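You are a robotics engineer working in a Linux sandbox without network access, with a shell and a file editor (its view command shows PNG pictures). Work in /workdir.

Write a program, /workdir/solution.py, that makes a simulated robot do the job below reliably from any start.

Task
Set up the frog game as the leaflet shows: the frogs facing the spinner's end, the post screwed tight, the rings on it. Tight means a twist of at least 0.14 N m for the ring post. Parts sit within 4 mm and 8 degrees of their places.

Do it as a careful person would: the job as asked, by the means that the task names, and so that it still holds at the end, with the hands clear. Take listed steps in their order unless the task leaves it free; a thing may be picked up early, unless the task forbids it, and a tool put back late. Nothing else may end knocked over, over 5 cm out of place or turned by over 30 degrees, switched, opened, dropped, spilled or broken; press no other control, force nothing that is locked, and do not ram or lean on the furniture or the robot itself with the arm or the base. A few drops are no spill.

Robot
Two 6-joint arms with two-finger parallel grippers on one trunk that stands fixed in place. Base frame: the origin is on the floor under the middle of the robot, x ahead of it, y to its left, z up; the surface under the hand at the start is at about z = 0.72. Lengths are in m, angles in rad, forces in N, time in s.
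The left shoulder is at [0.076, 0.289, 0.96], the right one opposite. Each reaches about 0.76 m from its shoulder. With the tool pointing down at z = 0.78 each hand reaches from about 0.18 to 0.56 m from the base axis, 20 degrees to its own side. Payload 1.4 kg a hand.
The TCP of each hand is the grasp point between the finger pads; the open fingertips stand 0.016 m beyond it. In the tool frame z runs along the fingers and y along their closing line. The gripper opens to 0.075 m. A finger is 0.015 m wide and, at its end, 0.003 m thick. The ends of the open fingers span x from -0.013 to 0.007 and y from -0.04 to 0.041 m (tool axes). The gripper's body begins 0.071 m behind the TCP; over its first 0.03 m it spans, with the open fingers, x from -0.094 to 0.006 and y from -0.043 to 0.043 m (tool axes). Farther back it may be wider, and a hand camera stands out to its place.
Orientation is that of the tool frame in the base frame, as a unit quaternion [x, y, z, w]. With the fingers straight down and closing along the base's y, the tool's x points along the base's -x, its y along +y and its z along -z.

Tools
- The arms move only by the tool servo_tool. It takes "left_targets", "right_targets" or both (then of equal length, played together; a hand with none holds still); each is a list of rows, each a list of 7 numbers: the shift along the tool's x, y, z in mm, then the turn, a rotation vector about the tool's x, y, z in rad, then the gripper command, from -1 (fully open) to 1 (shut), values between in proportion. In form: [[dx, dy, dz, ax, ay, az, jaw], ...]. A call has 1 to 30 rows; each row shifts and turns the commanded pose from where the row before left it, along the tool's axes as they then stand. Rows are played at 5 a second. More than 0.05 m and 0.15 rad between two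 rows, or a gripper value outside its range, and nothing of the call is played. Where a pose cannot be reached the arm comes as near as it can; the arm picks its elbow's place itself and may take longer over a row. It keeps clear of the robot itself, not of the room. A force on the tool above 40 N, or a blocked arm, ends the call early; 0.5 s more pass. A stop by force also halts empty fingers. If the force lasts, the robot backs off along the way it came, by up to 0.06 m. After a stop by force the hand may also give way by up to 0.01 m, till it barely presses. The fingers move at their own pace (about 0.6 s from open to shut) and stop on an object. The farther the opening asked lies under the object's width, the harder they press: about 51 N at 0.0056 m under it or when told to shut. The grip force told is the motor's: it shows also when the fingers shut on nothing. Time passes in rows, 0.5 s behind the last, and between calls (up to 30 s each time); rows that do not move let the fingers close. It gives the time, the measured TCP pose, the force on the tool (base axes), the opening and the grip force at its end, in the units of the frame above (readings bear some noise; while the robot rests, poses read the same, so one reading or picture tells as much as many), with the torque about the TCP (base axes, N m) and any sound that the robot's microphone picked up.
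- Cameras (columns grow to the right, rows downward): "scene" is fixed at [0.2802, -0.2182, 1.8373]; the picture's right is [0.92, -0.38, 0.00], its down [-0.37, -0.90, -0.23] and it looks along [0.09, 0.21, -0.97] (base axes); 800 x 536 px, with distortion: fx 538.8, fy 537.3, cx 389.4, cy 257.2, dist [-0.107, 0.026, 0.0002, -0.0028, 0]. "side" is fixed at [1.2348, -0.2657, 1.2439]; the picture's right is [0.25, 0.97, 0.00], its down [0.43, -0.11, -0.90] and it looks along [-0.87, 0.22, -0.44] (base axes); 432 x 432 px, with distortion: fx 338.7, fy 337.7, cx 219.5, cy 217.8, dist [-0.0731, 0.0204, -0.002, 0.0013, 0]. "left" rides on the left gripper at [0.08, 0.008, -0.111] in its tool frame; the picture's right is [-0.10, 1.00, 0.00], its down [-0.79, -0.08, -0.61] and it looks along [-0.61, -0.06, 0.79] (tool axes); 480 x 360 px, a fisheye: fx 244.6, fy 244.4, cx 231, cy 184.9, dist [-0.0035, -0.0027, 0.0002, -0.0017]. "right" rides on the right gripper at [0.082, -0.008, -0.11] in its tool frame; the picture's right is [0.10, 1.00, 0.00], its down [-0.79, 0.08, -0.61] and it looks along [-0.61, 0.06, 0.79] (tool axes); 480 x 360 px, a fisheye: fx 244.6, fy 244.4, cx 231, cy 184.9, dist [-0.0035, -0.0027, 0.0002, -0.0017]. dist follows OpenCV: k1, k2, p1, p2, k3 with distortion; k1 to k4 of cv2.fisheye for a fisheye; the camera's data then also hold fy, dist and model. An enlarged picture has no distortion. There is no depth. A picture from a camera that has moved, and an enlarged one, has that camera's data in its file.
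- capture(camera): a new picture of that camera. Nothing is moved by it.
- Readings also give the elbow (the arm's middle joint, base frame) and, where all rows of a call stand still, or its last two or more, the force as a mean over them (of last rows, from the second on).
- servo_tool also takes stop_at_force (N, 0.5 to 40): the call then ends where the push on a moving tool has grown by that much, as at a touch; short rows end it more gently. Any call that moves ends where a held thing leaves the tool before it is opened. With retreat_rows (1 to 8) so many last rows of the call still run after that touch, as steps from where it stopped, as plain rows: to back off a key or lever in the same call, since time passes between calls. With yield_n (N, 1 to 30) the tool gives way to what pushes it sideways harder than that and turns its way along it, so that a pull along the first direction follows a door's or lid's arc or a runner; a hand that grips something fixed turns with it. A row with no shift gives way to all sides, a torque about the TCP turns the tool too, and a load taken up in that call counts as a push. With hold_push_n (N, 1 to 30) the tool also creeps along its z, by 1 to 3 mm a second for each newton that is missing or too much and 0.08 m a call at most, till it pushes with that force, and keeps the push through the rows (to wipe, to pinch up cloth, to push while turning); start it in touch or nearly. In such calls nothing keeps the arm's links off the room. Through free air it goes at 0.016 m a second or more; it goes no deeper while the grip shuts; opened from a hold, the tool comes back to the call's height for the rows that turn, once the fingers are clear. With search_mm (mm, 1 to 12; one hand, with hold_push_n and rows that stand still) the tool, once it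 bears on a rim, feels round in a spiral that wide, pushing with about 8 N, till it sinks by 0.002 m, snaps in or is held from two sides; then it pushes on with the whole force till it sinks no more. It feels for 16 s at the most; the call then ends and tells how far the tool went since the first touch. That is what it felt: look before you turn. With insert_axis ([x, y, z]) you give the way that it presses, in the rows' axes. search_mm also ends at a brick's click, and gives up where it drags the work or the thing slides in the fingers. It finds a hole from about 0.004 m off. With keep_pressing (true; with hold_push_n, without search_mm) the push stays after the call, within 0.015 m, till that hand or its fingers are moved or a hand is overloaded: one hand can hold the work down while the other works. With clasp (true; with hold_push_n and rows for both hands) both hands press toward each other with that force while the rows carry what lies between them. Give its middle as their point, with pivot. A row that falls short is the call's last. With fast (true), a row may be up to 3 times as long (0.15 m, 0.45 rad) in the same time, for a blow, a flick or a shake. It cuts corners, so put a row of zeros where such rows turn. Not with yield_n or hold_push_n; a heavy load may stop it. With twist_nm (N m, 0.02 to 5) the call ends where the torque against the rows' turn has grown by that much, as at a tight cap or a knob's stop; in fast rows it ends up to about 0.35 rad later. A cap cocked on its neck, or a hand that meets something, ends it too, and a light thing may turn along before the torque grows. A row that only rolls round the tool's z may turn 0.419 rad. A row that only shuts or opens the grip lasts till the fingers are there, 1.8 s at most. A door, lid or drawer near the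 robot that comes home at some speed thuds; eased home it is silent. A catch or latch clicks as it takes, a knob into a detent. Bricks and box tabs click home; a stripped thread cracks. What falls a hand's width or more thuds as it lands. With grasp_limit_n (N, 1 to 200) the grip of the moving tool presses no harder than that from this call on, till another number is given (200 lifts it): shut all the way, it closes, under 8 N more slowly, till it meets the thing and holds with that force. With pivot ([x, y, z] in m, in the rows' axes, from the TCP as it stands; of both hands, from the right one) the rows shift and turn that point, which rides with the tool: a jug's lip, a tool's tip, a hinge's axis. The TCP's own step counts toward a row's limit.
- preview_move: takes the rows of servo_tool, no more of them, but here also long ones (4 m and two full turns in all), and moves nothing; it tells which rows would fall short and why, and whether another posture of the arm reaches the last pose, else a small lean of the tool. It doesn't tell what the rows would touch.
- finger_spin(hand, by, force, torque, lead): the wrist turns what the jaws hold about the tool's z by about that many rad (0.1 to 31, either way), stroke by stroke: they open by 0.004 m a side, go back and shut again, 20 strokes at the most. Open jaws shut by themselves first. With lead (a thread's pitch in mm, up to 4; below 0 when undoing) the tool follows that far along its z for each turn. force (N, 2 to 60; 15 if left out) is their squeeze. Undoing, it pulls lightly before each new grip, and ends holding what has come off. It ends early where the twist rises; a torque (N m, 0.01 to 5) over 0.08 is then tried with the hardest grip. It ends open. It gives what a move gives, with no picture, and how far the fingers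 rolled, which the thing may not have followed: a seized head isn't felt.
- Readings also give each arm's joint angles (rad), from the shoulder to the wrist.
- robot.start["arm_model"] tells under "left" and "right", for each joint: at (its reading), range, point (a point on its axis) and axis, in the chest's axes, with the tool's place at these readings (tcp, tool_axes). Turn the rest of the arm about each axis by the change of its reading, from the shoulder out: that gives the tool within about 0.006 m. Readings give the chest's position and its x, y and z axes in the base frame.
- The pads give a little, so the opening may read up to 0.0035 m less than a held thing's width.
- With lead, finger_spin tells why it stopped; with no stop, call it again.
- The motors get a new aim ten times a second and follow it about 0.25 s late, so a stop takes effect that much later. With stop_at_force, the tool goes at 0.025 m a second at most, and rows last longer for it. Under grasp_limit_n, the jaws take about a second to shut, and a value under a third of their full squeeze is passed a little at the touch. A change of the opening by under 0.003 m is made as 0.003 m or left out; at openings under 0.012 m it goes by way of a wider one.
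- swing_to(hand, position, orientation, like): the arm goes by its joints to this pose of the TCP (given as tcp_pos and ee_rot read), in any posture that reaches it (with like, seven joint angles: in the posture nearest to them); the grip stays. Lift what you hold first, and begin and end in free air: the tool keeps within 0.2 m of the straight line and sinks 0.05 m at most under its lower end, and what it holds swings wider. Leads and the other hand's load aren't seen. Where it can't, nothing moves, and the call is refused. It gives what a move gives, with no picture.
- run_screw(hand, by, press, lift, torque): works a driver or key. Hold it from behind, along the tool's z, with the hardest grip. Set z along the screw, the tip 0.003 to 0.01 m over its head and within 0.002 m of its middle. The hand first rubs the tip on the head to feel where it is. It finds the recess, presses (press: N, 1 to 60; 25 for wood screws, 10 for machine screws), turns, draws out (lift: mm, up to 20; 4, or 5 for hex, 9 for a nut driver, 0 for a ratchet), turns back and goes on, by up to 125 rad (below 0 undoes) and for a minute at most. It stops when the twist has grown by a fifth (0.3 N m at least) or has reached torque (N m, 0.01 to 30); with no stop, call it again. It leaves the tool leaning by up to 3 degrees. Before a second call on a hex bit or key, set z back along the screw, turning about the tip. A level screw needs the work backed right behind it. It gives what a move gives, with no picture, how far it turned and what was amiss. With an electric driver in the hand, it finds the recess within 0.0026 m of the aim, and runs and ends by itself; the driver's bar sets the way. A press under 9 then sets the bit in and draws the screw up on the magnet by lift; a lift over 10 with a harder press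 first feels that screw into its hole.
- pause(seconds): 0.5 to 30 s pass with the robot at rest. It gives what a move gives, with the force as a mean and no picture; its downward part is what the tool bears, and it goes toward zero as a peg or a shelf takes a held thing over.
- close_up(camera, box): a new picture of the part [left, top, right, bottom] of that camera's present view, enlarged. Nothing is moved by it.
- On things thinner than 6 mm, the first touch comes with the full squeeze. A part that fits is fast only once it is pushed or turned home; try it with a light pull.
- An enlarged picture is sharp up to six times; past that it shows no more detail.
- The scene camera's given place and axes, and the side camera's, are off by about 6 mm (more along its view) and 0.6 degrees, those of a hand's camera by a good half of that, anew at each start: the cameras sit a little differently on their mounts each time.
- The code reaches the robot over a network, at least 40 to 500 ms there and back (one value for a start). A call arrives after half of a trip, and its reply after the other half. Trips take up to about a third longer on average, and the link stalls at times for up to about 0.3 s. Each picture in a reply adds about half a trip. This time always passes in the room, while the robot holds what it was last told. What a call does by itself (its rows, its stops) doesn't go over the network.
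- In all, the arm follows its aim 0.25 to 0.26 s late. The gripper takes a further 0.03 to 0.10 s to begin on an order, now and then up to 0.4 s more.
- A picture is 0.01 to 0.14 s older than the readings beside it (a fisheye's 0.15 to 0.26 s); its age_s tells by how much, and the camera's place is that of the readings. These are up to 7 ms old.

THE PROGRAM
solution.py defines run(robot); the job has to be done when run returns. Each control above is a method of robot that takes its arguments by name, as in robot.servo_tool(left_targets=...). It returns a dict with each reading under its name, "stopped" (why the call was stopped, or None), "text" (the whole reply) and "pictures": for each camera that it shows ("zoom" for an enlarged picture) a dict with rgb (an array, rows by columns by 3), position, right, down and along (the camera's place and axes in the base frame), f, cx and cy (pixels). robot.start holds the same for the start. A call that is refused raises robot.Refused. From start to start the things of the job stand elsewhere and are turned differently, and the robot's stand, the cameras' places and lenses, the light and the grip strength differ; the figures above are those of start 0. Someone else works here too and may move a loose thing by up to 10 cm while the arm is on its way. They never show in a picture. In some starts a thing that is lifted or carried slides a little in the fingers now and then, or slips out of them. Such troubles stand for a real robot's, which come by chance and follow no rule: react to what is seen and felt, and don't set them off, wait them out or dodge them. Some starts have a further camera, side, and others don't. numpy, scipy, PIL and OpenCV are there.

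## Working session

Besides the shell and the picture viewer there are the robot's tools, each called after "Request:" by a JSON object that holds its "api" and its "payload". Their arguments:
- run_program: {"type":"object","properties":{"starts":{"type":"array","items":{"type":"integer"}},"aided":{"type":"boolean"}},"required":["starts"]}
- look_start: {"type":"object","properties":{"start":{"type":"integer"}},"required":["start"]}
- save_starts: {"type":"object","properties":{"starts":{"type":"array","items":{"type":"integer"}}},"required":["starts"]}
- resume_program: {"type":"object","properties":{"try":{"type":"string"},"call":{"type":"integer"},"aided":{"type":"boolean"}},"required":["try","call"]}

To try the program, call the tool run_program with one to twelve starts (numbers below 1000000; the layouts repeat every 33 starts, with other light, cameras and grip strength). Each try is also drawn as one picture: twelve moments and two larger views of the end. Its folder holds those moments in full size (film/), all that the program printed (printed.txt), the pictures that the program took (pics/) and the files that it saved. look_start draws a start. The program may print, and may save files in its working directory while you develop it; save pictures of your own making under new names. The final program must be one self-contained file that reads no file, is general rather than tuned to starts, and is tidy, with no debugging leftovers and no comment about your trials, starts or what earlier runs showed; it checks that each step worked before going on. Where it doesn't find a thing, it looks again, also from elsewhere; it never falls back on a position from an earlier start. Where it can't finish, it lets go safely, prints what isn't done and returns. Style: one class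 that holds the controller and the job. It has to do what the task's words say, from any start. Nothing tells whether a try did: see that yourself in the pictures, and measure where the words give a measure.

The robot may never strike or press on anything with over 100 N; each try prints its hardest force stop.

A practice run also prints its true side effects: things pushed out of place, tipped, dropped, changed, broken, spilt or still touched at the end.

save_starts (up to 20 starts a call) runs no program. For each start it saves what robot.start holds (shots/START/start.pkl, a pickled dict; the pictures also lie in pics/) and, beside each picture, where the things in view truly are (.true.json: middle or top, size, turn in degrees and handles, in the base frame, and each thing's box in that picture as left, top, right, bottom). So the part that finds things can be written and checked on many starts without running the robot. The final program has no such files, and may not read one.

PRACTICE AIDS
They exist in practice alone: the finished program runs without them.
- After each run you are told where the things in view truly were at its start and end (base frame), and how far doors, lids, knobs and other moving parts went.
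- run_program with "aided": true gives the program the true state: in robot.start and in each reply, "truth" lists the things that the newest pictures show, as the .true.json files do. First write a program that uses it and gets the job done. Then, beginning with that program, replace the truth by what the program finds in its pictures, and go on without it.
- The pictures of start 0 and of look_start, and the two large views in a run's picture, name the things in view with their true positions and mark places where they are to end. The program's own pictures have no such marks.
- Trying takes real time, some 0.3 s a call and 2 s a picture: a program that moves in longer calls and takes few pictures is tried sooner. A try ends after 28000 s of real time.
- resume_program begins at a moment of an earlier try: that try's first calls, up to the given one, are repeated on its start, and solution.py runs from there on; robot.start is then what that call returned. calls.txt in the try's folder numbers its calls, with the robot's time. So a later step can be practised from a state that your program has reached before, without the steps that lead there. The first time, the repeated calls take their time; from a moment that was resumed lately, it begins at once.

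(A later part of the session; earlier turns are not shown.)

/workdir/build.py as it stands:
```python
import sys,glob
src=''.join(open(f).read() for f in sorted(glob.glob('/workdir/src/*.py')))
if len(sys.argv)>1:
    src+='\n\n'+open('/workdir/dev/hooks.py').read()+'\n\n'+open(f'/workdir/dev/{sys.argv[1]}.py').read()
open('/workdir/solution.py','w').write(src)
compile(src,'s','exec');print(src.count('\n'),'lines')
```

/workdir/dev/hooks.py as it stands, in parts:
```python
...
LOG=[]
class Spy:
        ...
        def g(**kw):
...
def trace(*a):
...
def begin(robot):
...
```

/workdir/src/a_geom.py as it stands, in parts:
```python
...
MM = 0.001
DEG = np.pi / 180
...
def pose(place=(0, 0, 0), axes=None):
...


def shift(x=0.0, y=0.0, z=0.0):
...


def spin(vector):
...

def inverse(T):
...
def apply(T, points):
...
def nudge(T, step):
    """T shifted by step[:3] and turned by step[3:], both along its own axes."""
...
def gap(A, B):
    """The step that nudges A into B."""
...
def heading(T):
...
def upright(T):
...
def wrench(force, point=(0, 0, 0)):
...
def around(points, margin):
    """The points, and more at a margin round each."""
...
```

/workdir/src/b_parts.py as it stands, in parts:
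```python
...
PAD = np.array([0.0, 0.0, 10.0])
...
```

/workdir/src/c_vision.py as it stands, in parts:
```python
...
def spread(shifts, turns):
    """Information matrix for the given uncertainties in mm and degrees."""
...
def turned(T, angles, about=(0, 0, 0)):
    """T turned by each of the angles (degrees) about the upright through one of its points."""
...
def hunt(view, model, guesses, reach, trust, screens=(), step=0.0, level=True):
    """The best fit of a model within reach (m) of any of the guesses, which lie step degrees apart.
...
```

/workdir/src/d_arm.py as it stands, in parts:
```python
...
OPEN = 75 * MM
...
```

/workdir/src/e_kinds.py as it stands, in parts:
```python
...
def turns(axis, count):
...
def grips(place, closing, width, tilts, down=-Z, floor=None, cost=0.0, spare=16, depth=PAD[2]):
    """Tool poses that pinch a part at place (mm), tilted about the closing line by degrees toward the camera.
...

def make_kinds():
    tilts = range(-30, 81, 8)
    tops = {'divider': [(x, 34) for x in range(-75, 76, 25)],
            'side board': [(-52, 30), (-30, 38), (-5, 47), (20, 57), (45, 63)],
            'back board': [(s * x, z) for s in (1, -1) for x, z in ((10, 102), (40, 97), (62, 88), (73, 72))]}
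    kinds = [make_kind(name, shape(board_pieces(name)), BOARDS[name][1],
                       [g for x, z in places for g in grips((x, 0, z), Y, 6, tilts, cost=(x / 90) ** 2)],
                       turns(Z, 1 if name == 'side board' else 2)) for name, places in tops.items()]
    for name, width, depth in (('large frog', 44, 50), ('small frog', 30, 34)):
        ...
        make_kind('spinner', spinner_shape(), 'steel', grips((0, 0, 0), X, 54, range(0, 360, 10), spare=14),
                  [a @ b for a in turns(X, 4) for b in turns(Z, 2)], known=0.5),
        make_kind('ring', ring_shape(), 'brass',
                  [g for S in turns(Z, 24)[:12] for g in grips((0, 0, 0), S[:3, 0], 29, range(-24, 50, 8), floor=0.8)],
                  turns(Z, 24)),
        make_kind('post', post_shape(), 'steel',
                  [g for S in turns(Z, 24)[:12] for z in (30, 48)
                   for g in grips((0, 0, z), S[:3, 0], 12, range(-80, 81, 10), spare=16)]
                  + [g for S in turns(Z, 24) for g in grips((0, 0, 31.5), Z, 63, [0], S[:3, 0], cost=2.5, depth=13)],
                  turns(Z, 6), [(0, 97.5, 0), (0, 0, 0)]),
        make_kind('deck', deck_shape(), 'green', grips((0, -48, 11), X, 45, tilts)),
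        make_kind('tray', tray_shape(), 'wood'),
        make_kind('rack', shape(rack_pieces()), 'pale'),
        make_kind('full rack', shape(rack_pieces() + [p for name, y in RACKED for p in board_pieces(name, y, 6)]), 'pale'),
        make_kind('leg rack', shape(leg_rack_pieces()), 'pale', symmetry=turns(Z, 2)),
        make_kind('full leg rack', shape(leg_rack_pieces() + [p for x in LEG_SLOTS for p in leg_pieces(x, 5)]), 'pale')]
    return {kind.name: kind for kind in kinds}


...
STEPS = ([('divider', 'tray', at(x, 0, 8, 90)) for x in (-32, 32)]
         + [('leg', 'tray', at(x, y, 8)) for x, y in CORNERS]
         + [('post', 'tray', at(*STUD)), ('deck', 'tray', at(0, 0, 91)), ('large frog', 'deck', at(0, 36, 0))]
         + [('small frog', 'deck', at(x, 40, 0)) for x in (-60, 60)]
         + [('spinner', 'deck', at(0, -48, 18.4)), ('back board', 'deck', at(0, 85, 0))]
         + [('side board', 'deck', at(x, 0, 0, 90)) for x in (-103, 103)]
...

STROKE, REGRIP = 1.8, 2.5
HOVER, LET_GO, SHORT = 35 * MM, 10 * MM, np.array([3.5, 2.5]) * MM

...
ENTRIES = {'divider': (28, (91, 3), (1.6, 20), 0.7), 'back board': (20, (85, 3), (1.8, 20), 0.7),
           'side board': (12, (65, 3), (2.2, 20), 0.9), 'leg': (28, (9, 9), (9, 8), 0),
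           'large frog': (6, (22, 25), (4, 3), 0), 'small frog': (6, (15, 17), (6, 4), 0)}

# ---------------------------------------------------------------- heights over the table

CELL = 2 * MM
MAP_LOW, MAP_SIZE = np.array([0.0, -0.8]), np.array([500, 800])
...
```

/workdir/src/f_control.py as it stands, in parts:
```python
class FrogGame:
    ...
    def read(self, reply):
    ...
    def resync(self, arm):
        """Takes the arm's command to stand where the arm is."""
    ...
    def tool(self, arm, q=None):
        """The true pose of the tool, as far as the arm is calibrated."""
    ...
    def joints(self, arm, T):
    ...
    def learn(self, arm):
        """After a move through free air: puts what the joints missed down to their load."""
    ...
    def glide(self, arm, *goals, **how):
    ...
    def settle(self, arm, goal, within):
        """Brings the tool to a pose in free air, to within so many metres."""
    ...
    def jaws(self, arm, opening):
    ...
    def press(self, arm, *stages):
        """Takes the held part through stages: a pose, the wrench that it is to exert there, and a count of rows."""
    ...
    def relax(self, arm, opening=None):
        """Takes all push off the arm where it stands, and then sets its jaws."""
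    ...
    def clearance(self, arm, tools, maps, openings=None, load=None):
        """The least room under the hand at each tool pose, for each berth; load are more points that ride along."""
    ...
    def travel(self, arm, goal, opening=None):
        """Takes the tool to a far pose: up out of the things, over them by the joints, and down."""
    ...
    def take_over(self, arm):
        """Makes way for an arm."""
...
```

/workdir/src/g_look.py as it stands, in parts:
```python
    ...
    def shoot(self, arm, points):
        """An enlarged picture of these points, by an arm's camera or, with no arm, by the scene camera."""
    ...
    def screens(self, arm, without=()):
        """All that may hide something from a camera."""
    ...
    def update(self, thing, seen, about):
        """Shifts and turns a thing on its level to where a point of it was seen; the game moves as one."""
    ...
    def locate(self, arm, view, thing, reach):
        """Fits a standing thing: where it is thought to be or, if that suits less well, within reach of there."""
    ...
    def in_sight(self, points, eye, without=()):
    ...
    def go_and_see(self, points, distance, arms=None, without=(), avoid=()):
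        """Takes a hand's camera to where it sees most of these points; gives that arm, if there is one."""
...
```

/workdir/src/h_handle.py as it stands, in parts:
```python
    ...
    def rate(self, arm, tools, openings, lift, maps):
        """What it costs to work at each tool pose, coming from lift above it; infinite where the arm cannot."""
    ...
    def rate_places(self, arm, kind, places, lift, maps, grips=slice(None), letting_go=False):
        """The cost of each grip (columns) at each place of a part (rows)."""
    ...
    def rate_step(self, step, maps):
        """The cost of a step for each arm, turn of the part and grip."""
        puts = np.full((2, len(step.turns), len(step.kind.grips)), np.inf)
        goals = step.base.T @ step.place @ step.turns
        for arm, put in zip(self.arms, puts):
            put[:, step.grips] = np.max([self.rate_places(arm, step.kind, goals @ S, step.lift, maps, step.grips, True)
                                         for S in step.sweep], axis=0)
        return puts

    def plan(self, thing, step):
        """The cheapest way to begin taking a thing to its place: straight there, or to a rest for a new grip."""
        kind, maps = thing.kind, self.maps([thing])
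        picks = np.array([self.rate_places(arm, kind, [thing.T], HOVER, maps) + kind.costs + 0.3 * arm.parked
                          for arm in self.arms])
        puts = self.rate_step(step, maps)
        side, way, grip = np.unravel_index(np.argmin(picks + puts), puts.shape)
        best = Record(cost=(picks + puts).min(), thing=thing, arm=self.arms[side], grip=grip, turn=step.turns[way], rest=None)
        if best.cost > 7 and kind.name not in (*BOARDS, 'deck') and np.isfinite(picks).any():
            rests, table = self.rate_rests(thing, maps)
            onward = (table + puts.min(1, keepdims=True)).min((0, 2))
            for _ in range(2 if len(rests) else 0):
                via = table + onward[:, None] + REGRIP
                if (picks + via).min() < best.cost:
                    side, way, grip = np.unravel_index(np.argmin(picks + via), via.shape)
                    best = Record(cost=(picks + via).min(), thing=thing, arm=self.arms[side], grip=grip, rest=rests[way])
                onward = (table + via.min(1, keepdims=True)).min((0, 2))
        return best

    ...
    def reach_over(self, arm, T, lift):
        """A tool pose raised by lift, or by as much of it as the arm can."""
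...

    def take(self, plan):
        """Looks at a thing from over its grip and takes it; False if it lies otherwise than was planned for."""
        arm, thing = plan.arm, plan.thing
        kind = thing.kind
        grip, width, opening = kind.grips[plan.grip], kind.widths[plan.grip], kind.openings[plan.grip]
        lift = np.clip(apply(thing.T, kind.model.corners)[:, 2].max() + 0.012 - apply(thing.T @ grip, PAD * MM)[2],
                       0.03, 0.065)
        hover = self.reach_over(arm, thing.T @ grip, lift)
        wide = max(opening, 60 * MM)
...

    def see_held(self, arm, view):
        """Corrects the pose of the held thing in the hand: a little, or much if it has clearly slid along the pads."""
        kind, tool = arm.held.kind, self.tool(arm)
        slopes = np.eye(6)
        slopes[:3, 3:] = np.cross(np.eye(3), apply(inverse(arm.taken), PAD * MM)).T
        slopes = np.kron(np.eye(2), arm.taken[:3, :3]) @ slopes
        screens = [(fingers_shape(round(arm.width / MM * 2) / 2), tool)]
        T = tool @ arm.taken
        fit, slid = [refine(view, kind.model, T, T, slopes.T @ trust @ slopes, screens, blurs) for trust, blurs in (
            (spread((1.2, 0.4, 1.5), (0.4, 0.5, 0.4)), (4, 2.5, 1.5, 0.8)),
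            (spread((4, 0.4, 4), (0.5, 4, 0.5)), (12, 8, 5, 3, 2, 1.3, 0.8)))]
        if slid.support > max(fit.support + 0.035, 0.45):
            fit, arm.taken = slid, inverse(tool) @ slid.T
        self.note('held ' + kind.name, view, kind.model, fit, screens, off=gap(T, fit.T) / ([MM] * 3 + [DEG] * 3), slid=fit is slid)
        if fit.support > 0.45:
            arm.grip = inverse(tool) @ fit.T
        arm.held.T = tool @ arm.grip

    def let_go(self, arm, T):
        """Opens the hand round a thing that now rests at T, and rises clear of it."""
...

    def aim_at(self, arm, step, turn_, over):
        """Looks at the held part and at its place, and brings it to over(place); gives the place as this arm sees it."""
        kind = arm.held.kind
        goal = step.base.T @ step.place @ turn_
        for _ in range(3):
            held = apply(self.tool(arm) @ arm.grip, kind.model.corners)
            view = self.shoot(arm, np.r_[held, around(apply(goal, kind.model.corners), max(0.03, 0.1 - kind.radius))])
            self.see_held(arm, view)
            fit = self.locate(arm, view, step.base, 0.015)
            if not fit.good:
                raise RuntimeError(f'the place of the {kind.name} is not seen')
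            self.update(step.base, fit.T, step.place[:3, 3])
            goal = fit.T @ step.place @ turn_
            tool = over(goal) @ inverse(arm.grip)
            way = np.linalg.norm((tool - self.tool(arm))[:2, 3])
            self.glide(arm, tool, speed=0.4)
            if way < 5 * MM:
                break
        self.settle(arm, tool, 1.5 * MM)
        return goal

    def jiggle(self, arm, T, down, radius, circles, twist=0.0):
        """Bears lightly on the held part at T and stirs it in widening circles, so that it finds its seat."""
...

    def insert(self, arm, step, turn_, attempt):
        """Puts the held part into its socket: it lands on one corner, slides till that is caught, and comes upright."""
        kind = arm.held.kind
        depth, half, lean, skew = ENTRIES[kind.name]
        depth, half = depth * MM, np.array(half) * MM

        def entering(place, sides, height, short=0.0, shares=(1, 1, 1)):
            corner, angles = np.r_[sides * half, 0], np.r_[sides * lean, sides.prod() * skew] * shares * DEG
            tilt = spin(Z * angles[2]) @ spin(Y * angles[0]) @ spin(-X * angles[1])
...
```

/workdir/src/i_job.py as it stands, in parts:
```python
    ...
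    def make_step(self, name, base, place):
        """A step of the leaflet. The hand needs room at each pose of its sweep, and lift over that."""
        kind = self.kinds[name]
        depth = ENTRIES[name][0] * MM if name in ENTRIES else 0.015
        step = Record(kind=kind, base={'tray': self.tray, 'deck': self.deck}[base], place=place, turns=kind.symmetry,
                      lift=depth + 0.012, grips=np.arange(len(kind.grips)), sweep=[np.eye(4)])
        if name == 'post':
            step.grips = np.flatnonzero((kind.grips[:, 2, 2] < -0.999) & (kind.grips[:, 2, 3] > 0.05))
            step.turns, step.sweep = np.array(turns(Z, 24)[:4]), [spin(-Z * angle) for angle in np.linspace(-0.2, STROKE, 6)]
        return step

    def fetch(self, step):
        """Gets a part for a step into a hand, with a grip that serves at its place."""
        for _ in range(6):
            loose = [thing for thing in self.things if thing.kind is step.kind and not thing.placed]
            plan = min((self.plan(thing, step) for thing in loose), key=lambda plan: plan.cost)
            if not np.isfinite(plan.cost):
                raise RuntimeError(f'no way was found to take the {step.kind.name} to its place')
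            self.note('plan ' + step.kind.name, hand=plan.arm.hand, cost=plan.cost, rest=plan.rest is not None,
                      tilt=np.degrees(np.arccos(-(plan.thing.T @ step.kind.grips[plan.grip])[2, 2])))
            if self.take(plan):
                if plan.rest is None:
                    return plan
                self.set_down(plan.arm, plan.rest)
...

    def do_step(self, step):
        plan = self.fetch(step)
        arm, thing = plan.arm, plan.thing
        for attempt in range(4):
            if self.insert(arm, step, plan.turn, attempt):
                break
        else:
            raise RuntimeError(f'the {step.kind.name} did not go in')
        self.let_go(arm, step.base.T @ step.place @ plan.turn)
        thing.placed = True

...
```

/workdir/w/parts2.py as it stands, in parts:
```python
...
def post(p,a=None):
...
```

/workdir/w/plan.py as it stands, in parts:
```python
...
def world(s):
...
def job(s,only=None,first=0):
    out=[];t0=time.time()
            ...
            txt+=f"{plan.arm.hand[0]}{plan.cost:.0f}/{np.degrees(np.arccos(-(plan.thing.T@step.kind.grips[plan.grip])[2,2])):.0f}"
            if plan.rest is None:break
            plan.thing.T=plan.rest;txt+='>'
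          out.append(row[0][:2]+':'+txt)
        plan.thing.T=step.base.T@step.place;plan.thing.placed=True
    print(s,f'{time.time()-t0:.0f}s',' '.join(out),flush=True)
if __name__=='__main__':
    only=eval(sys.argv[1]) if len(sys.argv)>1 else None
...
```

```bash
cd /workdir && python3 - <<'EOF'
p='src/h_handle.py';s=open(p).read()
a=s.index("    def take(self");b=s.index("    def see_held")
new='''    def grasp(self, arm, thing, index):
        """Looks at a thing from over one of its grips and shuts the hand on it; False if it lies otherwise than thought."""
        kind = thing.kind
        grip, width, opening = kind.grips[index], kind.widths[index], kind.openings[index]
        corners = apply(thing.T, kind.model.corners)
        lift = np.clip(corners[:, 2].max() + 0.012 - apply(thing.T @ grip, PAD * MM)[2], 0.03, 0.065)
        hover = self.reach_over(arm, thing.T @ grip, lift)
        wide = max(opening, 60 * MM)
        wide = wide if self.clearance(arm, hover[None], self.maps(), wide)[1] > 0 else opening
        self.take_over(arm)
        skin = apply(thing.T, kind.skin)
        blind = self.in_sight(skin, (hover @ arm.mount)[:3, 3], [thing]).mean() < 0.4
        if not (blind and self.go_and_see(skin, 0.19, [arm], [thing])):
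            self.travel(arm, hover, wide)
        fit = self.locate(arm, self.shoot(arm, around(corners, 0.02)), thing, 0.014)
        if not fit.good:
            raise RuntimeError(f'the {kind.name} is not where it was')
        goal = fit.T @ grip
        moved = gap(thing.T @ grip, goal)
        self.update(thing, fit.T, grip[:3, 3])
        if np.linalg.norm(moved[:3]) > 0.015 or np.linalg.norm(moved[3:]) > 0.15 or not np.isfinite(
                self.rate_places(arm, kind, [thing.T], 0.02, self.maps([thing]), [index])[0, 0]):
            return False
        hover = pose(Z * (hover - goal)[2, 3]) @ goal
        if blind:
            self.travel(arm, hover, opening)
        self.glide(arm, hover, speed=0.5, opening=opening)
        self.glide(arm, goal, speed=0.4)
        self.settle(arm, goal, 1.3 * MM)
        self.note('at grip', miss=gap(goal, self.tool(arm)) / ([MM] * 3 + [DEG] * 3))
        self.jaws(arm, 0.0)
        self.note('shut', width=arm.width / MM, miss=gap(goal, self.tool(arm)) / ([MM] * 3 + [DEG] * 3))
        if not -4 * MM < arm.width - width < 2 * MM:
            self.jaws(arm, opening)
            self.glide(arm, hover, speed=0.5)
            raise RuntimeError(f'the grip missed the {kind.name}')
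        arm.grip = arm.taken = inverse(nudge(grip, gap(goal, self.tool(arm)) * (1, 0, 1, 0, 1, 0)))
        arm.held, arm.idle_bias, arm.held_width, arm.aim = thing, arm.bias, width, arm.q
        return True

    def lift(self, arm):
        arm.held.placed = False
        self.glide(arm, self.reach_over(arm, self.tool(arm), 0.04), speed=0.35)

'''
s=s[:a]+new+s[b:]
s+='''
    def lower(self, arm, step, turn_, attempt):
        """Lowers the held part straight onto its pegs, stud or forks, and stirs it till it sinks."""
        kind = arm.held.kind
        mouth, stir, twist, force = LOWERINGS[kind.name]
        mouth, stir = mouth * MM, np.array(stir) * MM * (1 + 0.3 * attempt)
        goal = step.base.T @ step.place @ turn_
        self.travel(arm, shift(z=mouth + 0.012) @ goal @ inverse(arm.grip))
        goal = self.aim_at(arm, step, turn_, lambda place: shift(z=mouth + 0.004) @ place)
        seat, arm.grip = goal @ inverse(turn_), arm.grip @ inverse(turn_)

        def height():
            return apply(inverse(seat) @ self.tool(arm) @ arm.grip, kind.middle)[2] - kind.middle[2]

        def tell(tag):
            self.note(f'{tag:8}', off=gap(seat, self.tool(arm) @ arm.grip) / ([MM] * 3 + [DEG] * 3))
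        tell('over')
        self.press(arm, (seat @ shift(z=mouth - 0.004), np.zeros(6), 3), (seat @ shift(z=mouth / 3), wrench(-force * Z), 3))
        tell('landed')
        if height() > 0.4 * mouth:
            self.jiggle(arm, seat @ shift(z=mouth / 3), force, stir, 3, twist * DEG)
            tell('jiggled')
        self.press(arm, (seat, wrench(-1.5 * force * Z), 3))
        tell('home')
        home = height() < 0.5 * mouth
        arm.grip = arm.grip @ turn_
        if not home:
            self.relax(arm)
            self.glide(arm, shift(z=mouth + 0.01) @ goal @ inverse(arm.grip), speed=0.3)
        return home

    # ------------------------------------------------------------ screwing

    def run_down(self, arm, seat):
        """Turns the held post by its shaft, stroke by stroke, till it sits and the fingers slip."""
        angles = np.arange(-25, 26) * 0.1
        tools = np.array([seat @ spin(-Z * angle) @ inverse(arm.grip) for angle in angles])
        costs = self.rate(arm, tools, np.full(len(tools), arm.held_width + LET_GO), 0.005, self.maps())
        stops = np.r_[angles[0], angles[(costs > max(2, costs[25] + 1)) | np.isinf(costs)], angles[-1]]
        last = min(stops[stops > 0].min() - 0.1, 2.2)
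        first = max(stops[stops < 0].max() + 0.1, last - 2.2)
        angle, total, rest = 0.0, 0.0, np.zeros(6)
        for _ in range(40):
            self.press(arm, (seat @ spin(-Z * angle), wrench(-2 * Z), 2),
                       (seat @ spin(-Z * last), rest, int((last - angle) / 0.14) + 1))
            total += last - angle
            self.note('stroke', total=total, M=self.reply[arm.hand + '_moment'][2], first=first, last=last)
            if self.reply[arm.hand + '_moment'][2] > 0.13 or total > 28:
                return
            angle = first
            self.jaws(arm, arm.held_width + LET_GO)
            self.press(arm, (seat @ spin(-Z * first), rest, int((last - first) / 0.14) + 1), (seat @ spin(-Z * first), rest, 1))
            self.learn(arm)
            self.jaws(arm, 0.0)

    def tighten(self, post):
        """Turns the post by its hexagon till the twist has grown by TIGHT; False if it is still loose."""
        kind = post.kind
        maps, hexagon = self.maps([post]), np.flatnonzero(np.abs(kind.widths - HEXAGON * MM) < 1e-6)
        costs = np.array([self.rate_places(arm, kind, [post.T @ spin(-Z * angle) for angle in (0, 0.25, 0.5)], HOVER,
                                           maps, hexagon).max(0) + arm.parked for arm in self.arms])
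        side, index = np.unravel_index(np.argmin(costs), costs.shape)
        arm = self.arms[side]
        if np.isinf(costs.min()):
            raise RuntimeError('no way was found to take the post by its hexagon')
        if not self.grasp(arm, post, hexagon[index]):
            return False
        start = self.tool(arm) @ arm.grip
        aims = [self.joints(arm, start @ spin(-Z * angle) @ inverse(arm.grip))[0] for angle in np.linspace(0.02, 0.5, 25)]
        rows = self.rows(arm, aims, np.zeros((25, 6)), np.zeros(25))
        stopped = self.read(self.robot.servo_tool(**{arm.hand + '_targets': rows}, twist_nm=TIGHT))['stopped']
        self.note('tighten', stopped=stopped, M=self.reply[arm.hand + '_moment'][2], off=gap(start, self.tool(arm) @ arm.grip) / DEG)
        if stopped:
            self.resync(arm)
        self.let_go(arm, post.T @ spin(Z * gap(start, self.tool(arm) @ arm.grip)[5]))
        return bool(stopped) and 'torque' in stopped

    def find_flats(self, arm, post):
        """Sees how the post's hexagon is turned."""
        view = self.shoot(arm, around(apply(post.T, post.kind.model.corners), 0.01))
        fit = hunt(view, post.kind.model, turned(post.T, np.arange(0, 60, 10)), 0.008, spread((2, 2, 2), (0.5, 0.5, 10)),
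                   self.screens(arm, [post]), 10)
        self.note('flats', view, post.kind.model, fit, off=gap(post.T, fit.T) / ([MM] * 3 + [DEG] * 3))
        post.T = pose(post.T[:3, 3], upright(fit.T)[:3, :3])
'''
open(p,'w').write(s)

p='src/e_kinds.py';s=open(p).read()
s=s.replace("STROKE, REGRIP = 1.8, 2.5\n","STROKE, REGRIP, TIGHT = 1.0, 2.5, 0.3\n")
s=s.replace("""cost=2.5, depth=13)],
""","""cost=2.5, depth=13)]
                  + [g for S in turns(Z, 6)[:3] for g in grips((0, 0, 0), S[:3, 1], HEXAGON, (-8, 0, 8, 16), floor=3,
                                                               cost=3, spare=10)],
""")
s=s.replace("def make_kinds():","HEXAGON = 23.7\n\n\ndef make_kinds():")
s=s.replace("""

# ---------------------------------------------------------------- heights over""","""
# How a part is lowered: the height at which it meets its mate and how it is stirred (mm, degrees), and the push in N.
LOWERINGS = {'post': (11, (5, 5), 0, 1.5), 'deck': (15, (6, 6), 1.5, 2.0), 'spinner': (21, (5, 2), 0, 0.7)}


# ---------------------------------------------------------------- heights over""")
open(p,'w').write(s)

p='src/i_job.py';s=open(p).read()
s=s.replace("depth = ENTRIES[name][0] * MM if name in ENTRIES else 0.015","depth = {**ENTRIES, **LOWERINGS}.get(name, [15])[0] * MM")
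s=s.replace("np.array(turns(Z, 24)[:4]), [spin(-Z * angle) for angle in np.linspace(-0.2, STROKE, 6)]","np.array(turns(Z, 24)), [spin(-Z * angle) for angle in np.linspace(-0.1, STROKE, 4)]")
s=s.replace("""            if self.take(plan):
""","""            if self.grasp(plan.arm, plan.thing, plan.grip):
                self.lift(plan.arm)
""")
s=s.replace("""            if self.insert(arm, step, plan.turn, attempt):""","""            if (self.insert if step.kind.name in ENTRIES else self.lower)(arm, step, plan.turn, attempt):""")
s=s.replace("""        self.let_go(arm, step.base.T @ step.place @ plan.turn)
""","""        place = step.base.T @ step.place @ plan.turn
        if step.kind.name == 'post':
            self.run_down(arm, pose(apply(self.tool(arm) @ arm.grip, (0, 0, 0)), place[:3, :3]))
        self.let_go(arm, place)
        if step.kind.name == 'post':
            self.find_flats(arm, thing)
            if not any(self.tighten(thing) for _ in range(4)):
                raise RuntimeError('the post did not get tight')
""")
open(p,'w').write(s)
EOF
grep -n "self.take(" src/*.py dev/p3.py; cat dev/p3.py; python3 build.py p3;  python3 w/plan.py "[6]"
```

```text
STOP=6
def run(robot):
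    g,tag=begin(robot)
    try:
        if tag is None:g.prepare();tag=0;checkpoint(g,0)
        for k in range(tag,STOP):
            g.do_step(g.make_step(*STEPS[k]));checkpoint(g,k+1)
    except RuntimeError as e: print('FAILED',e);trace(_tb.format_exc())
    finally:_pickle.dump(LOG,open('log.pkl','wb'))
1894 lines
0 5s po:r15/8>r5/48>r1/0
1 2s po:r5/48>r1/0
2 4s po:r10/18>r6/48>r1/0
3 5s po:r14/17>r6/48>r1/0
4 4s po:r10/18>r6/48>r1/0
5 1s po:[L]
6 4s po:r14/17>r5/48>r1/0
7 5s po:r9/18>l6/48>l1/0
8 1s po:[LR]
9 5s po:r9/18>r6/48>r1/0
10 5s po:r16/31>r5/48>r1/0
11 1s po:[R]
```

```bash
cd /workdir && python3 - <<'EOF'
p='src/h_handle.py';s=open(p).read()
s=s.replace("def aim_at(self, arm, step, turn_, over):","def aim_at(self, arm, step, over):").replace("def insert(self, arm, step, turn_, attempt):","def insert(self, arm, step, attempt):").replace("def lower(self, arm, step, turn_, attempt):","def lower(self, arm, step, attempt):")
s=s.replace(" @ step.place @ turn_"," @ step.place").replace("self.aim_at(arm, step, turn_, ","self.aim_at(arm, step, ")
s=s.replace("        seat, arm.grip = goal @ inverse(turn_), arm.grip @ inverse(turn_)\n","").replace("        arm.grip = arm.grip @ turn_\n","")
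a=s.index("    def lower(");b=s.index("    # ------------------------------------------------------------ screwing")
s=s[:a]+s[a:b].replace("seat","goal")+s[b:]
s=s.replace("len(step.turns)","len(step.kind.symmetry)").replace("step.place @ step.turns","step.place @ step.kind.symmetry").replace("turn=step.turns[way]","turn=kind.symmetry[way]")
open(p,'w').write(s)
p='src/i_job.py';s=open(p).read()
s=s.replace(" place=place, turns=kind.symmetry,"," place=place,")
s=s.replace("step.turns, step.sweep = np.array(turns(Z, 24)), [","step.sweep = [")
s=s.replace("""                if plan.rest is None:
                    return plan
""","""                if plan.rest is None:
                    plan.arm.grip = plan.arm.taken = plan.arm.grip @ inverse(plan.turn)
                    return plan.arm
""")
s=s.replace("""        plan = self.fetch(step)
        arm, thing = plan.arm, plan.thing
""","""        arm = self.fetch(step)
        thing = arm.held
""").replace("(arm, step, plan.turn, attempt)","(arm, step, attempt)").replace(" @ step.place @ plan.turn"," @ step.place")
open(p,'w').write(s)
EOF
grep -n "turn_\b" src/*.py; sed -i 's/STOP=6/STOP=8/' dev/p3.py; python3 build.py p3
cat > w/top.py <<'EOF'
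from plan import *
def top(path=None):
    im=np.full((450,1000,3),230,np.uint8)
    def px(p):return (int((0.55-p[1])*900),int((0.72-p[0])*900))
    cv2.fillConvexPoly(im,cv2.convexHull(np.array([px((np.array(ij)+.5)*CELL+MAP_LOW) for ij in np.argwhere(g.mat)[::7]],np.int32)),(255,255,255))
    for t in g.things:
        c={'wood':(60,120,180),'pale':(150,200,220),'green':(0,140,0),'blue':(255,0,0),'red':(0,0,255),'yellow':(0,200,255),'brass':(0,130,160),'steel':(90,90,90)}[t.kind.stuff]
        for h in t.kind.model.hulls:cv2.polylines(im,[cv2.convexHull(np.array([px(p) for p in apply(t.T,h)],np.int32))],True,c,1)
    return im
if __name__=='__main__':
    ims=[]
    for s in eval(sys.argv[1]):
        world(s);im=top();cv2.putText(im,str(s),(10,30),0,1,(0,0,0));ims.append(im[:,50:])
    if len(ims)%2:ims.append(ims[0]*0)
    cv2.imwrite('/tmp/m.png',np.vstack([np.hstack(ims[i:i+2]) for i in range(0,len(ims),2)]))
EOF
python3 w/top.py "[5,8,11,6,9,7]"
```

```text
1893 lines
```

View /tmp/m.png

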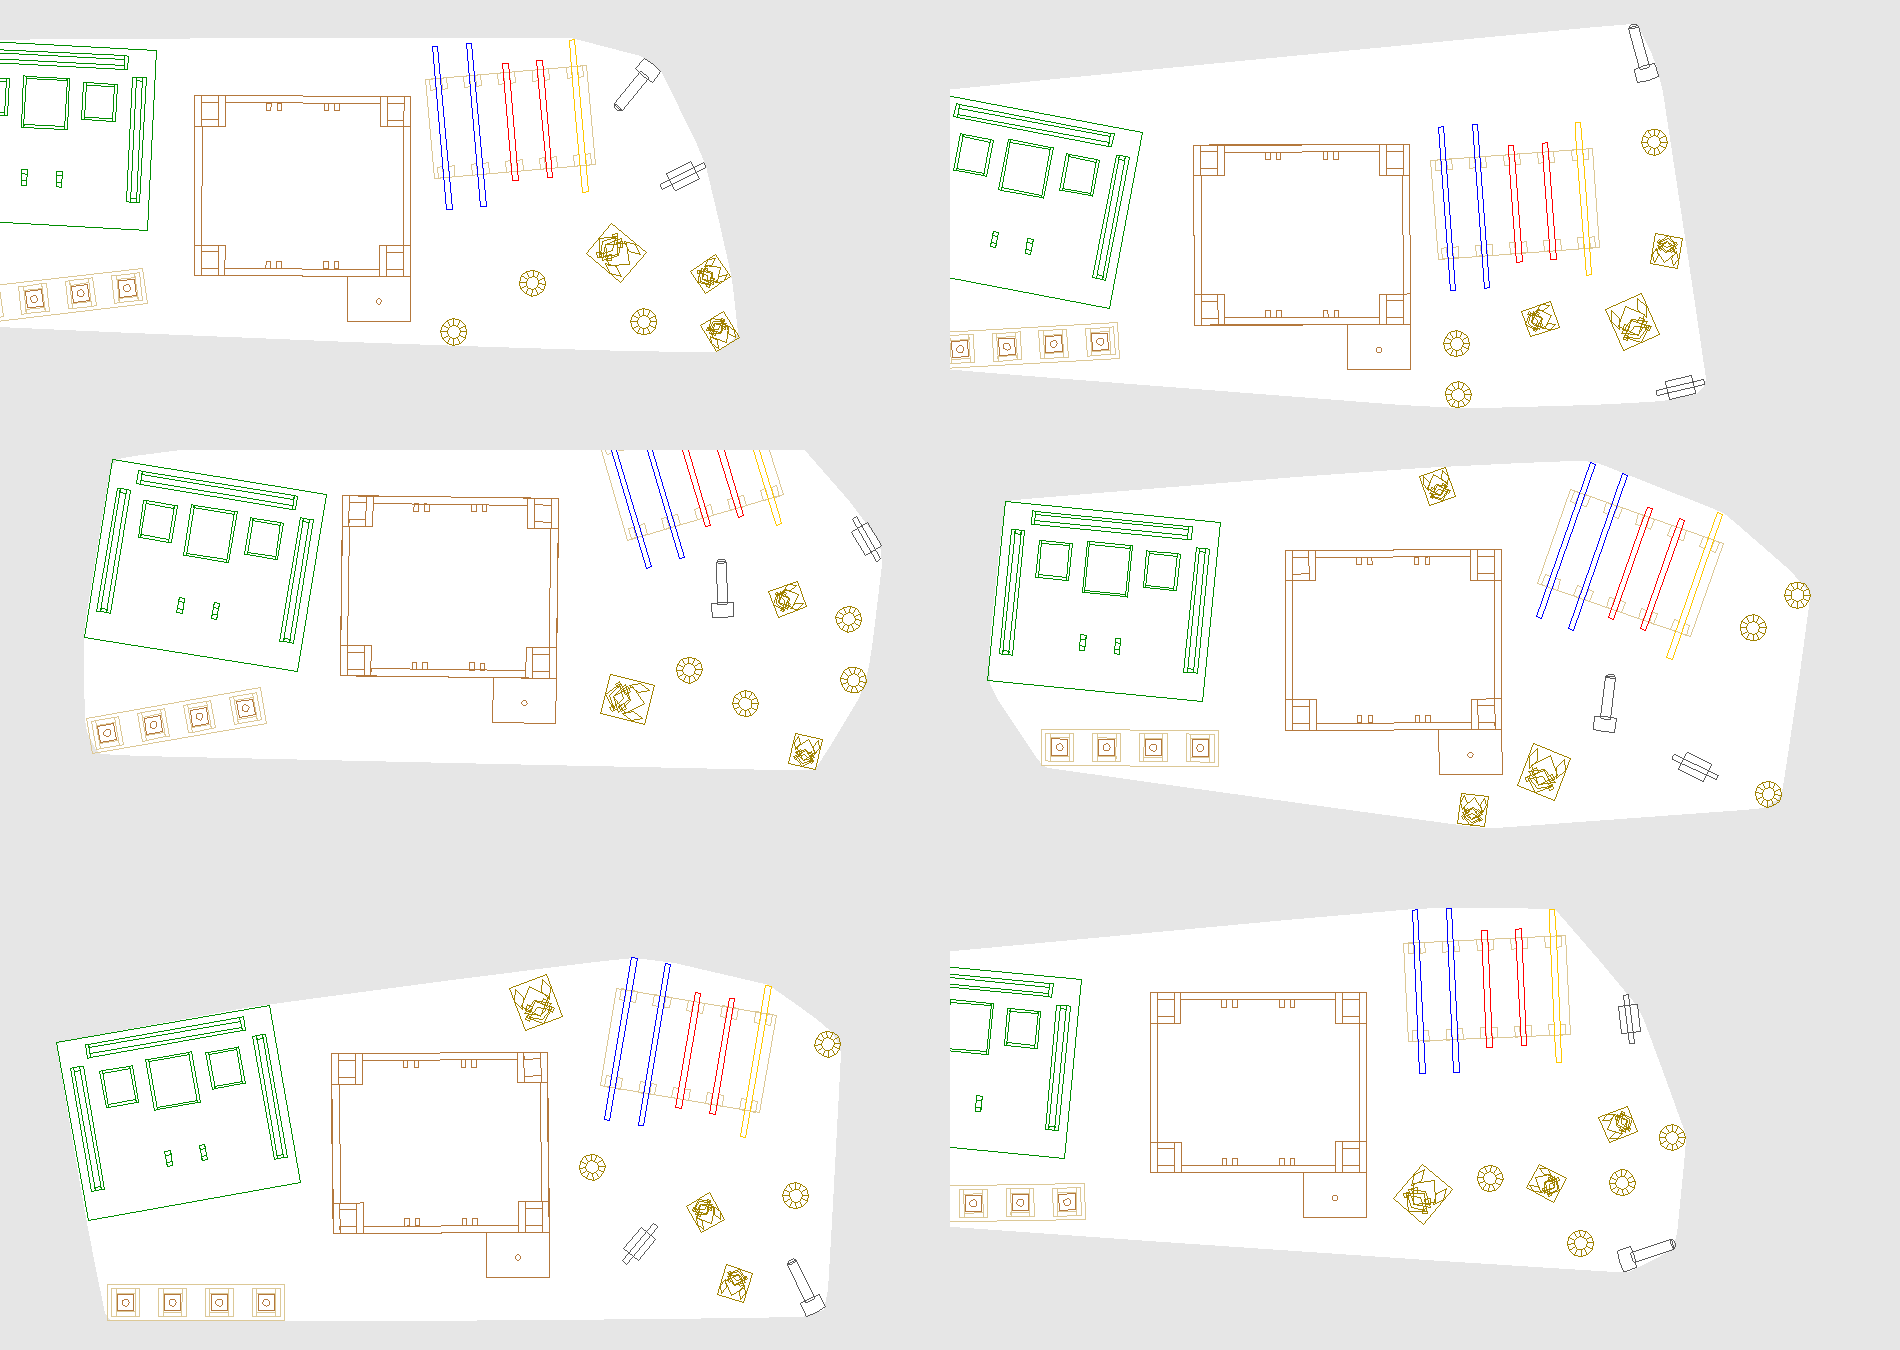

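Request:
{"api": "resume_program", "payload": {"try": "025_start0", "call": 284}}

```text
start 0: the program ran to its end; ended at 711 s after 78 calls; force stops 0; side effects: none; picture: runs/032_start0/film.png
truly, at the start (base frame, m): green game deck middle [0.474, 0.294, 0.76], turned -96.0 degrees; blue lane divider middle [0.555, -0.171, 0.748], turned -13.0 degrees; red side board middle [0.538, -0.245, 0.763], turned -13.0 degrees; blue lane divider middle [0.546, -0.208, 0.748], turned -13.0 degrees; red side board middle [0.529, -0.282, 0.763], turned -13.0 degrees; yellow back board middle [0.521, -0.319, 0.783], turned -13.0 degrees; game leg middle [0.284, 0.327, 0.77], turned -82.0 degrees; game leg middle [0.291, 0.275, 0.77], turned -82.0 degrees; game leg middle [0.298, 0.224, 0.77], turned -82.0 degrees; game leg middle [0.305, 0.172, 0.77], turned -82.0 degrees; large brass frog middle [0.628, -0.41, 0.749], turned 162.0 degrees; small brass frog middle [0.416, -0.392, 0.742], turned 47.0 degrees; small brass frog middle [0.408, -0.178, 0.742], turned -52.0 degrees; paddle spinner middle [0.341, -0.357, 0.73], turned -96.0 degrees; brass throwing ring middle [0.332, -0.254, 0.724], turned -20.0 degrees; brass throwing ring middle [0.554, -0.459, 0.724], turned -103.0 degrees
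truly, at the end (base frame, m): green game deck middle [0.474, 0.294, 0.76], turned -96.0 degrees; blue lane divider middle [0.454, -0.032, 0.752], turned 0.0 degrees; red side board middle [0.538, -0.245, 0.763], turned -13.0 degrees; blue lane divider middle [0.454, 0.032, 0.752], turned 0.0 degrees; red side board middle [0.529, -0.282, 0.763], turned -13.0 degrees; yellow back board middle [0.521, -0.319, 0.783], turned -13.0 degrees; game leg middle [0.372, 0.103, 0.775], turned 180.0 degrees; game leg middle [0.371, -0.103, 0.775], turned -89.0 degrees; game leg middle [0.537, -0.104, 0.775], turned 180.0 degrees; game leg middle [0.538, 0.103, 0.775], turned 0.0 degrees; large brass frog middle [0.628, -0.41, 0.749], turned 162.0 degrees; small brass frog middle [0.416, -0.392, 0.742], turned 47.0 degrees; small brass frog middle [0.408, -0.178, 0.742], turned -52.0 degrees; paddle spinner middle [0.341, -0.357, 0.73], turned -96.0 degrees; brass throwing ring middle [0.332, -0.254, 0.724], turned -20.0 degrees; brass throwing ring middle [0.554, -0.459, 0.724], turned -103.0 degrees
FAILED no way was found to take the post by its hexagon
```

```bash
cd /workdir && cat runs/032_start0/trace.txt | cut -c1-400
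```

```text
resumed /workdir/runs/025_start0/ck_0284_6_531.80.pkl
[284 532s] plan post hand=right cost=14.49 rest=True tilt=7.5
[287 544s] locate post sup=0.77 n=168 sh=1.00 off=[ 0.45 -1.17 -1.65 -1.3   1.23  1.23]
[290 550s] at grip miss=[ 0.15  0.85 -0.43 -0.39 -0.21 -0.01]
[291 551s] shut width=61.6 miss=[-0.07  1.13 -0.01 -0.1  -0.21 -0.04]
[295 563s] held post sup=0.90 n=181 sh=0.89 off=[ 1.16 -2.96  0.47 -0.4   0.6  -0.  ] slid=False
[299 569s] plan post hand=right cost=5.12 rest=True tilt=47.5
[301 576s] locate post sup=0.87 n=200 sh=1.00 off=[ 2.28 -0.34 -2.1   0.38  0.04  0.19]
[307 584s] at grip miss=[-2.42  0.3  -0.48 -0.18 -0.44  0.03]
[308 585s] shut width=10.4 miss=[-2.77  0.56 -0.44 -0.24 -0.55 -0.  ]
[311 593s] held post sup=0.89 n=69 sh=0.41 off=[ 0.33 -0.12  0.28  0.01 -0.44 -0.04] slid=False
[315 600s] plan post hand=right cost=0.67 rest=False tilt=0.0
[317 603s] locate post sup=0.93 n=222 sh=1.00 off=[-1.47 -2.04 -1.79 -0.52  0.2   0.49]
[319 607s] at grip miss=[ 0.08  0.17 -0.49 -0.01 -0.16  0.08]
[320 608s] shut width=10.4 miss=[ 1.69 -1.13  1.7   0.25  0.36  0.11]
[323 615s] held post sup=0.79 n=161 sh=0.73 off=[ 0.28  0.27 -0.1   0.14 -0.02  0.16] slid=False
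[323 615s] locate tray sup=0.89 n=276 sh=0.30 off=[ 0.25 -0.34 -0.86  0.09  0.21  0.07]
[324 617s] over     off=[-0.08 -0.61 15.23 -0.08 -0.02 -0.03]
[325 619s] landed   off=[-0.3  -0.54  2.56 -0.19  0.08  0.2 ]
[326 620s] home     off=[-0.61 -0.29  2.28 -0.11  0.17  0.18]
[327 623s] stroke total=1.2 M=0.09 first=-0.8 last=1.2
[331 634s] stroke total=3.2 M=0.05 first=-0.8 last=1.2
[335 645s] stroke total=5.2 M=0.09 first=-0.8 last=1.2
[339 655s] stroke total=7.2 M=0.06 first=-0.8 last=1.2
[343 666s] stroke total=9.2 M=0.07 first=-0.8 last=1.2
[347 676s] stroke total=11.2 M=0.09 first=-0.8 last=1.2
[351 687s] stroke total=13.2 M=0.06 first=-0.8 last=1.2
[355 697s] stroke total=15.2 M=0.02 first=-0.8 last=1.2
[359 708s] stroke total=17.2 M=0.14 first=-0.8 last=1.2
[362 711s] flats sup=0.85 n=221 sh=1.00 off=[-0.48  0.39 -1.75  0.41  0.1  43.06]
Traceback (most recent call last):
  File "solution.py", line 1891, in run
    g.do_step(g.make_step(*STEPS[k]));checkpoint(g,k+1)
    ~~~~~~~~~^^^^^^^^^^^^^^^^^^^^^^^^
  File "solution.py", line 1804, in do_step
    if not any(self.tighten(thing) for _ in range(4)):
           ~~~^^^^^^^^^^^^^^^^^^^^^^^^^^^^^^^^^^^^^^^
  File "solution.py", line 1804, in <genexpr>
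    if not any(self.tighten(thing) for _ in range(4)):
               ~~~~~~~~~~~~^^^^^^^
  File "solution.py", line 1740, in tighten
    raise RuntimeError('no way was found to take the post by its hexagon')
RuntimeError: no way was found to take the post by its hexagon
```

```bash
cd /workdir && cat > w/t2.py <<'EOF'
from plan import *
k=g.kinds['post'];hx=np.flatnonzero(np.abs(k.widths-0.0237)<1e-6);print(len(k.grips),len(hx))
for s in (0,5,7,11):
    world(s)
    for i in range(6):
        step=g.make_step(*STEPS[i]);t=[t for t in g.things if t.kind is step.kind and not t.placed][0];t.T=step.base.T@step.place;t.placed=True
    step=g.make_step(*STEPS[6]);maps=g.maps()
    for tilt,floor,op in((0,3,0.034),(0,5,0.031),(-12,5,0.031),(12,5,0.031),(24,5,0.031)):
      G=grips((0,0,0),Y,23.7,[tilt],floor=floor)[0][0]
      tools=np.array([step.base.T@step.place@spin(Z*a*DEG)@G for a in range(0,360,10)])
      print(s,tilt,floor,*[''.join('.' if g.joints(arm,t)[1]<0.04 else '#' if not np.isfinite(x) else str(min(9,int(x))) for x,t in zip(g.rate(arm,tools,np.full(36,op),0.035,maps),tools)) for arm in g.arms])
EOF
python3 w/t2.py
```

```text
864 24
0 0 3 ################............111##### .######################214..........
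0 0 5 ################............1113#### .#####################2214..........
0 -12 5 ..........######............001134.. .##################2222011..........
0 12 5 ################............5####### ..######################4...........
0 24 5 #######3#######..............####### ..#####2################............
5 0 3 ##################............1##### ..########........#####311..........
5 0 5 ##################............13#### ..########........####3311..........
5 -12 5 ###################..........41122## ..#####...............41102.........
5 12 5 ##################............###### ...#####################32..........
5 24 5 #######2#########..............##### ...####3#################...........
7 0 3 ##################............1##### ..#########.......#####311..........
7 0 5 ##################............13#### ..#########.......####3311..........
7 -12 5 ###################..........3112### ..#####..............#41102.........
7 12 5 ##################............###### ...#####################32..........
7 24 5 #######2#########..............##### ...####3#################...........
11 0 3 ................#............4...... #######################34...........
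11 0 5 ................#............4...... ######################234...........
11 -12 5 ...............##............14..... ###################333012...........
11 12 5 .................................... .######################3............
11 24 5 #######3#####....................### .######3###############.............
```

```bash
cd /workdir && sed -i 's/for tilt,floor,op in(.*):/for tilt,floor,op in[(t,5,0.032) for t in (-28,-20,-12,32,38,44)]:/; s/for s in (0,5,7,11)/for s in (0,3,4,5,9,11)/' w/t2.py && python3 w/t2.py
```

```text
864 24
0 -28 5 ............#####..........####1.... ###################33311###.........
0 -20 5 ...........######..........300112... ###################3320011..........
0 -12 5 ..........######............001134.. .##################2222011..........
0 32 5 ######333######..............####### ...###33################............
0 38 5 ###33313######................###### ...6331########33######.............
0 44 5 ###3311#####3#................###### ....413#####3#333######.............
3 -28 5 ###...############.........#######3# ..#########........#3#######........
3 -20 5 #################...........#####33# ..#################333######........
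3 -12 5 #################...........####22## ..#################3332#####........
3 32 5 ###############...............###### .....####################...........
3 38 5 ####3#########................###### .....##########33########...........
3 44 5 #3333#########.................##### .....############3#######...........
4 -28 5 ...........#######..........2011133# .#######............6311101.........
4 -20 5 ##......##########..........4011133# .########..........43311102.........
4 -12 5 ##################...........11033## ..###########..####33331104.........
4 32 5 ######3313######...............##### ....##3313###############...........
4 38 5 ####3311013####................##### ....4311013####33#######............
4 44 5 ##33311100113#4................##### ....511100113#333#######............
5 -28 5 ##........#########..........111133# ..####.................2101.........
5 -20 5 ###################..........211133# ..####.................1101.........
5 -12 5 ###################..........41122## ..#####...............41102.........
5 32 5 ######3313######................#### ....##3313###############...........
5 38 5 ###33311113####4................#### ....#411113####33#######............
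5 44 5 ##33311100113#35................#### .....21110113#333#######............
9 -28 5 ...........######..........#####4... ####################331####.........
9 -20 5 ..........######...........200111... ###################3320010..........
9 -12 5 .........#######...........4001133#. .##################2222011..........
9 32 5 ######3#######...............####### ...###3#################............
9 38 5 ###3331#######................###### ....33#########33######.............
9 44 5 ##33313#######................###### ....41######3#333######.............
11 -28 5 ...............##............12..... ######............##33111...........
11 -20 5 ...............##............12..... ########.........##333111...........
11 -12 5 ...............##............14..... ###################333212...........
11 32 5 ######3313###....................### ..####3313#############.............
11 38 5 ###33311113##....................### ..#33311113####33######.............
11 44 5 #333311111114....................### ...4311100013#3333####..............
```

```bash
cd /workdir && python3 - <<'EOF'
p='src/e_kinds.py';s=open(p).read()
s=s.replace("""HEXAGON, (-8, 0, 8, 16), floor=3,
                                                               cost=3, spare=10)],""","""HEXAGON, (-26, -19, -12, -4, 32, 38, 44),
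                                                               floor=5, cost=3, spare=9)],""")
open(p,'w').write(s)
p='src/h_handle.py';s=open(p).read()
s=s.replace("for angle in (0, 0.25, 0.5)]","for angle in (0, 0.15, 0.3)]").replace("np.linspace(0.02, 0.5, 25)","np.linspace(0.015, 0.375, 25)")
open(p,'w').write(s)
EOF
cat > dev/p13.py <<'EOF'
def run(robot):
    global TIGHT
    g,tag=begin(robot)
    try:
        post=[t for t in g.things if t.kind.name=='post'][0]
        step=g.make_step(*STEPS[6]);arm=g.arms[1]
        if tag=='snug':
            arm.grip=arm.grip;g.resync(arm) if 0 else None
            seat=step.base.T@step.place
            arm.held=None;post.T=seat;arm.bias=arm.idle_bias
            g.glide(arm,shift(z=0.035)@g.tool(arm))
            g.find_flats(arm,post)
            k=step.grips[np.argmin(g.rate_places(arm,post.kind,[post.T@spin(-Z*a) for a in(0,0.3,0.6)],HOVER,g.maps([post]),step.grips).max(0))]
            g.read(g.robot.servo_tool(right_targets=[[0.]*6+[1-2*arm.opening/OPEN]],grasp_limit_n=200))
            trace(g.grasp(arm,post,k))
            start=g.tool(arm)@arm.grip
            g.press(arm,(start@spin(-Z*0.6),np.zeros(6),5));trace('M',g.reply['right_moment'])
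            g.let_go(arm,post.T);g.find_flats(arm,post)
        for TIGHT in (0.12,0.16,0.2,0.25,0.3,0.4,0.55):
            trace(TIGHT,g.tighten(post));g.find_flats(arm,post);trace('yaw',np.degrees(heading(post.T))%60)
    except RuntimeError as e: print('FAILED',e);trace(_tb.format_exc())
    finally:_pickle.dump(LOG,open('log.pkl','wb'))
EOF
python3 build.py p13
```

```text
1906 lines
```

Request:
{"api": "resume_program", "payload": {"try": "031_start0", "call": 373}}

```text
start 0: the program ran to its end; ended at 775 s after 20 calls; force stops 0; side effects: none; picture: runs/033_start0/film.png
truly, at the start (base frame, m): green game deck middle [0.474, 0.294, 0.76], turned -96.0 degrees; blue lane divider middle [0.555, -0.171, 0.748], turned -13.0 degrees; red side board middle [0.538, -0.245, 0.763], turned -13.0 degrees; blue lane divider middle [0.546, -0.208, 0.748], turned -13.0 degrees; red side board middle [0.529, -0.282, 0.763], turned -13.0 degrees; yellow back board middle [0.521, -0.319, 0.783], turned -13.0 degrees; game leg middle [0.284, 0.327, 0.77], turned -82.0 degrees; game leg middle [0.291, 0.275, 0.77], turned -82.0 degrees; game leg middle [0.298, 0.224, 0.77], turned -82.0 degrees; game leg middle [0.305, 0.172, 0.77], turned -82.0 degrees; large brass frog middle [0.628, -0.41, 0.749], turned 162.0 degrees; small brass frog middle [0.416, -0.392, 0.742], turned 47.0 degrees; small brass frog middle [0.408, -0.178, 0.742], turned -52.0 degrees; paddle spinner middle [0.341, -0.357, 0.73], turned -96.0 degrees; brass throwing ring middle [0.332, -0.254, 0.724], turned -20.0 degrees; brass throwing ring middle [0.554, -0.459, 0.724], turned -103.0 degrees
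truly, at the end (base frame, m): green game deck middle [0.474, 0.294, 0.76], turned -96.0 degrees; blue lane divider middle [0.454, -0.032, 0.752], turned 0.0 degrees; red side board middle [0.538, -0.245, 0.763], turned -13.0 degrees; blue lane divider middle [0.454, 0.032, 0.752], turned 0.0 degrees; red side board middle [0.529, -0.282, 0.763], turned -13.0 degrees; yellow back board middle [0.521, -0.319, 0.783], turned -13.0 degrees; game leg middle [0.372, 0.103, 0.775], turned 180.0 degrees; game leg middle [0.371, -0.102, 0.775], turned -90.0 degrees; game leg middle [0.537, -0.104, 0.775], turned 180.0 degrees; game leg middle [0.538, 0.103, 0.775], turned 0.0 degrees; large brass frog middle [0.628, -0.41, 0.749], turned 162.0 degrees; small brass frog middle [0.416, -0.392, 0.742], turned 47.0 degrees; small brass frog middle [0.408, -0.178, 0.742], turned -52.0 degrees; paddle spinner middle [0.341, -0.357, 0.73], turned -96.0 degrees; brass throwing ring middle [0.332, -0.254, 0.724], turned -20.0 degrees; brass throwing ring middle [0.554, -0.459, 0.724], turned -103.0 degrees
FAILED the grip missed the post
```

```bash
cd /workdir && cat runs/033_start0/trace.txt | cut -c1-300
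```

```text
resumed /workdir/runs/031_start0/ck_0373_snug_745.50.pkl
[375 749s] flats sup=0.90 n=178 sh=0.89 off=[-0.46 -1.44 -2.84 -0.34  0.38 16.03]
[378 753s] locate post sup=0.85 n=222 sh=1.00 off=[-1.44 -0.7  -1.85 -0.32  0.73 -0.46]
[380 756s] at grip miss=[ 0.11 -0.06  0.57  0.01  0.02  0.01]
[381 758s] shut width=10.4 miss=[ 0.51  0.27  1.19  0.02 -0.13  0.07]
True
M [0.0, -0.11, 0.15]
[385 762s] flats sup=0.86 n=178 sh=0.89 off=[-1.24 -0.05 -3.28  0.3   0.37 50.19]
[387 766s] locate post sup=0.94 n=108 sh=1.00 off=[-0.04  0.02 -1.33  0.08  0.42  0.37]
[390 771s] at grip miss=[ 0.3   0.51 -0.11 -0.11 -0.34  0.3 ]
[391 772s] shut width=25.9 miss=[ 0.49  0.28 -0.23 -0.07 -0.34  0.31]
Traceback (most recent call last):
  File "solution.py", line 1904, in run
    trace(TIGHT,g.tighten(post));g.find_flats(arm,post);trace('yaw',np.degrees(heading(post.T))%60)
                ~~~~~~~~~^^^^^^
  File "solution.py", line 1741, in tighten
    if not self.grasp(arm, post, hexagon[index]):
           ~~~~~~~~~~^^^^^^^^^^^^^^^^^^^^^^^^^^^
  File "solution.py", line 1549, in grasp
    raise RuntimeError(f'the grip missed the {kind.name}')
RuntimeError: the grip missed the post
```

```bash
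cd /workdir && python3 w/mont.py /tmp/m.png 3 0.7 runs/033_start0/v0375.jpg runs/033_start0/v0385.jpg runs/033_start0/v0387.jpg
```

```text
(no output)
```

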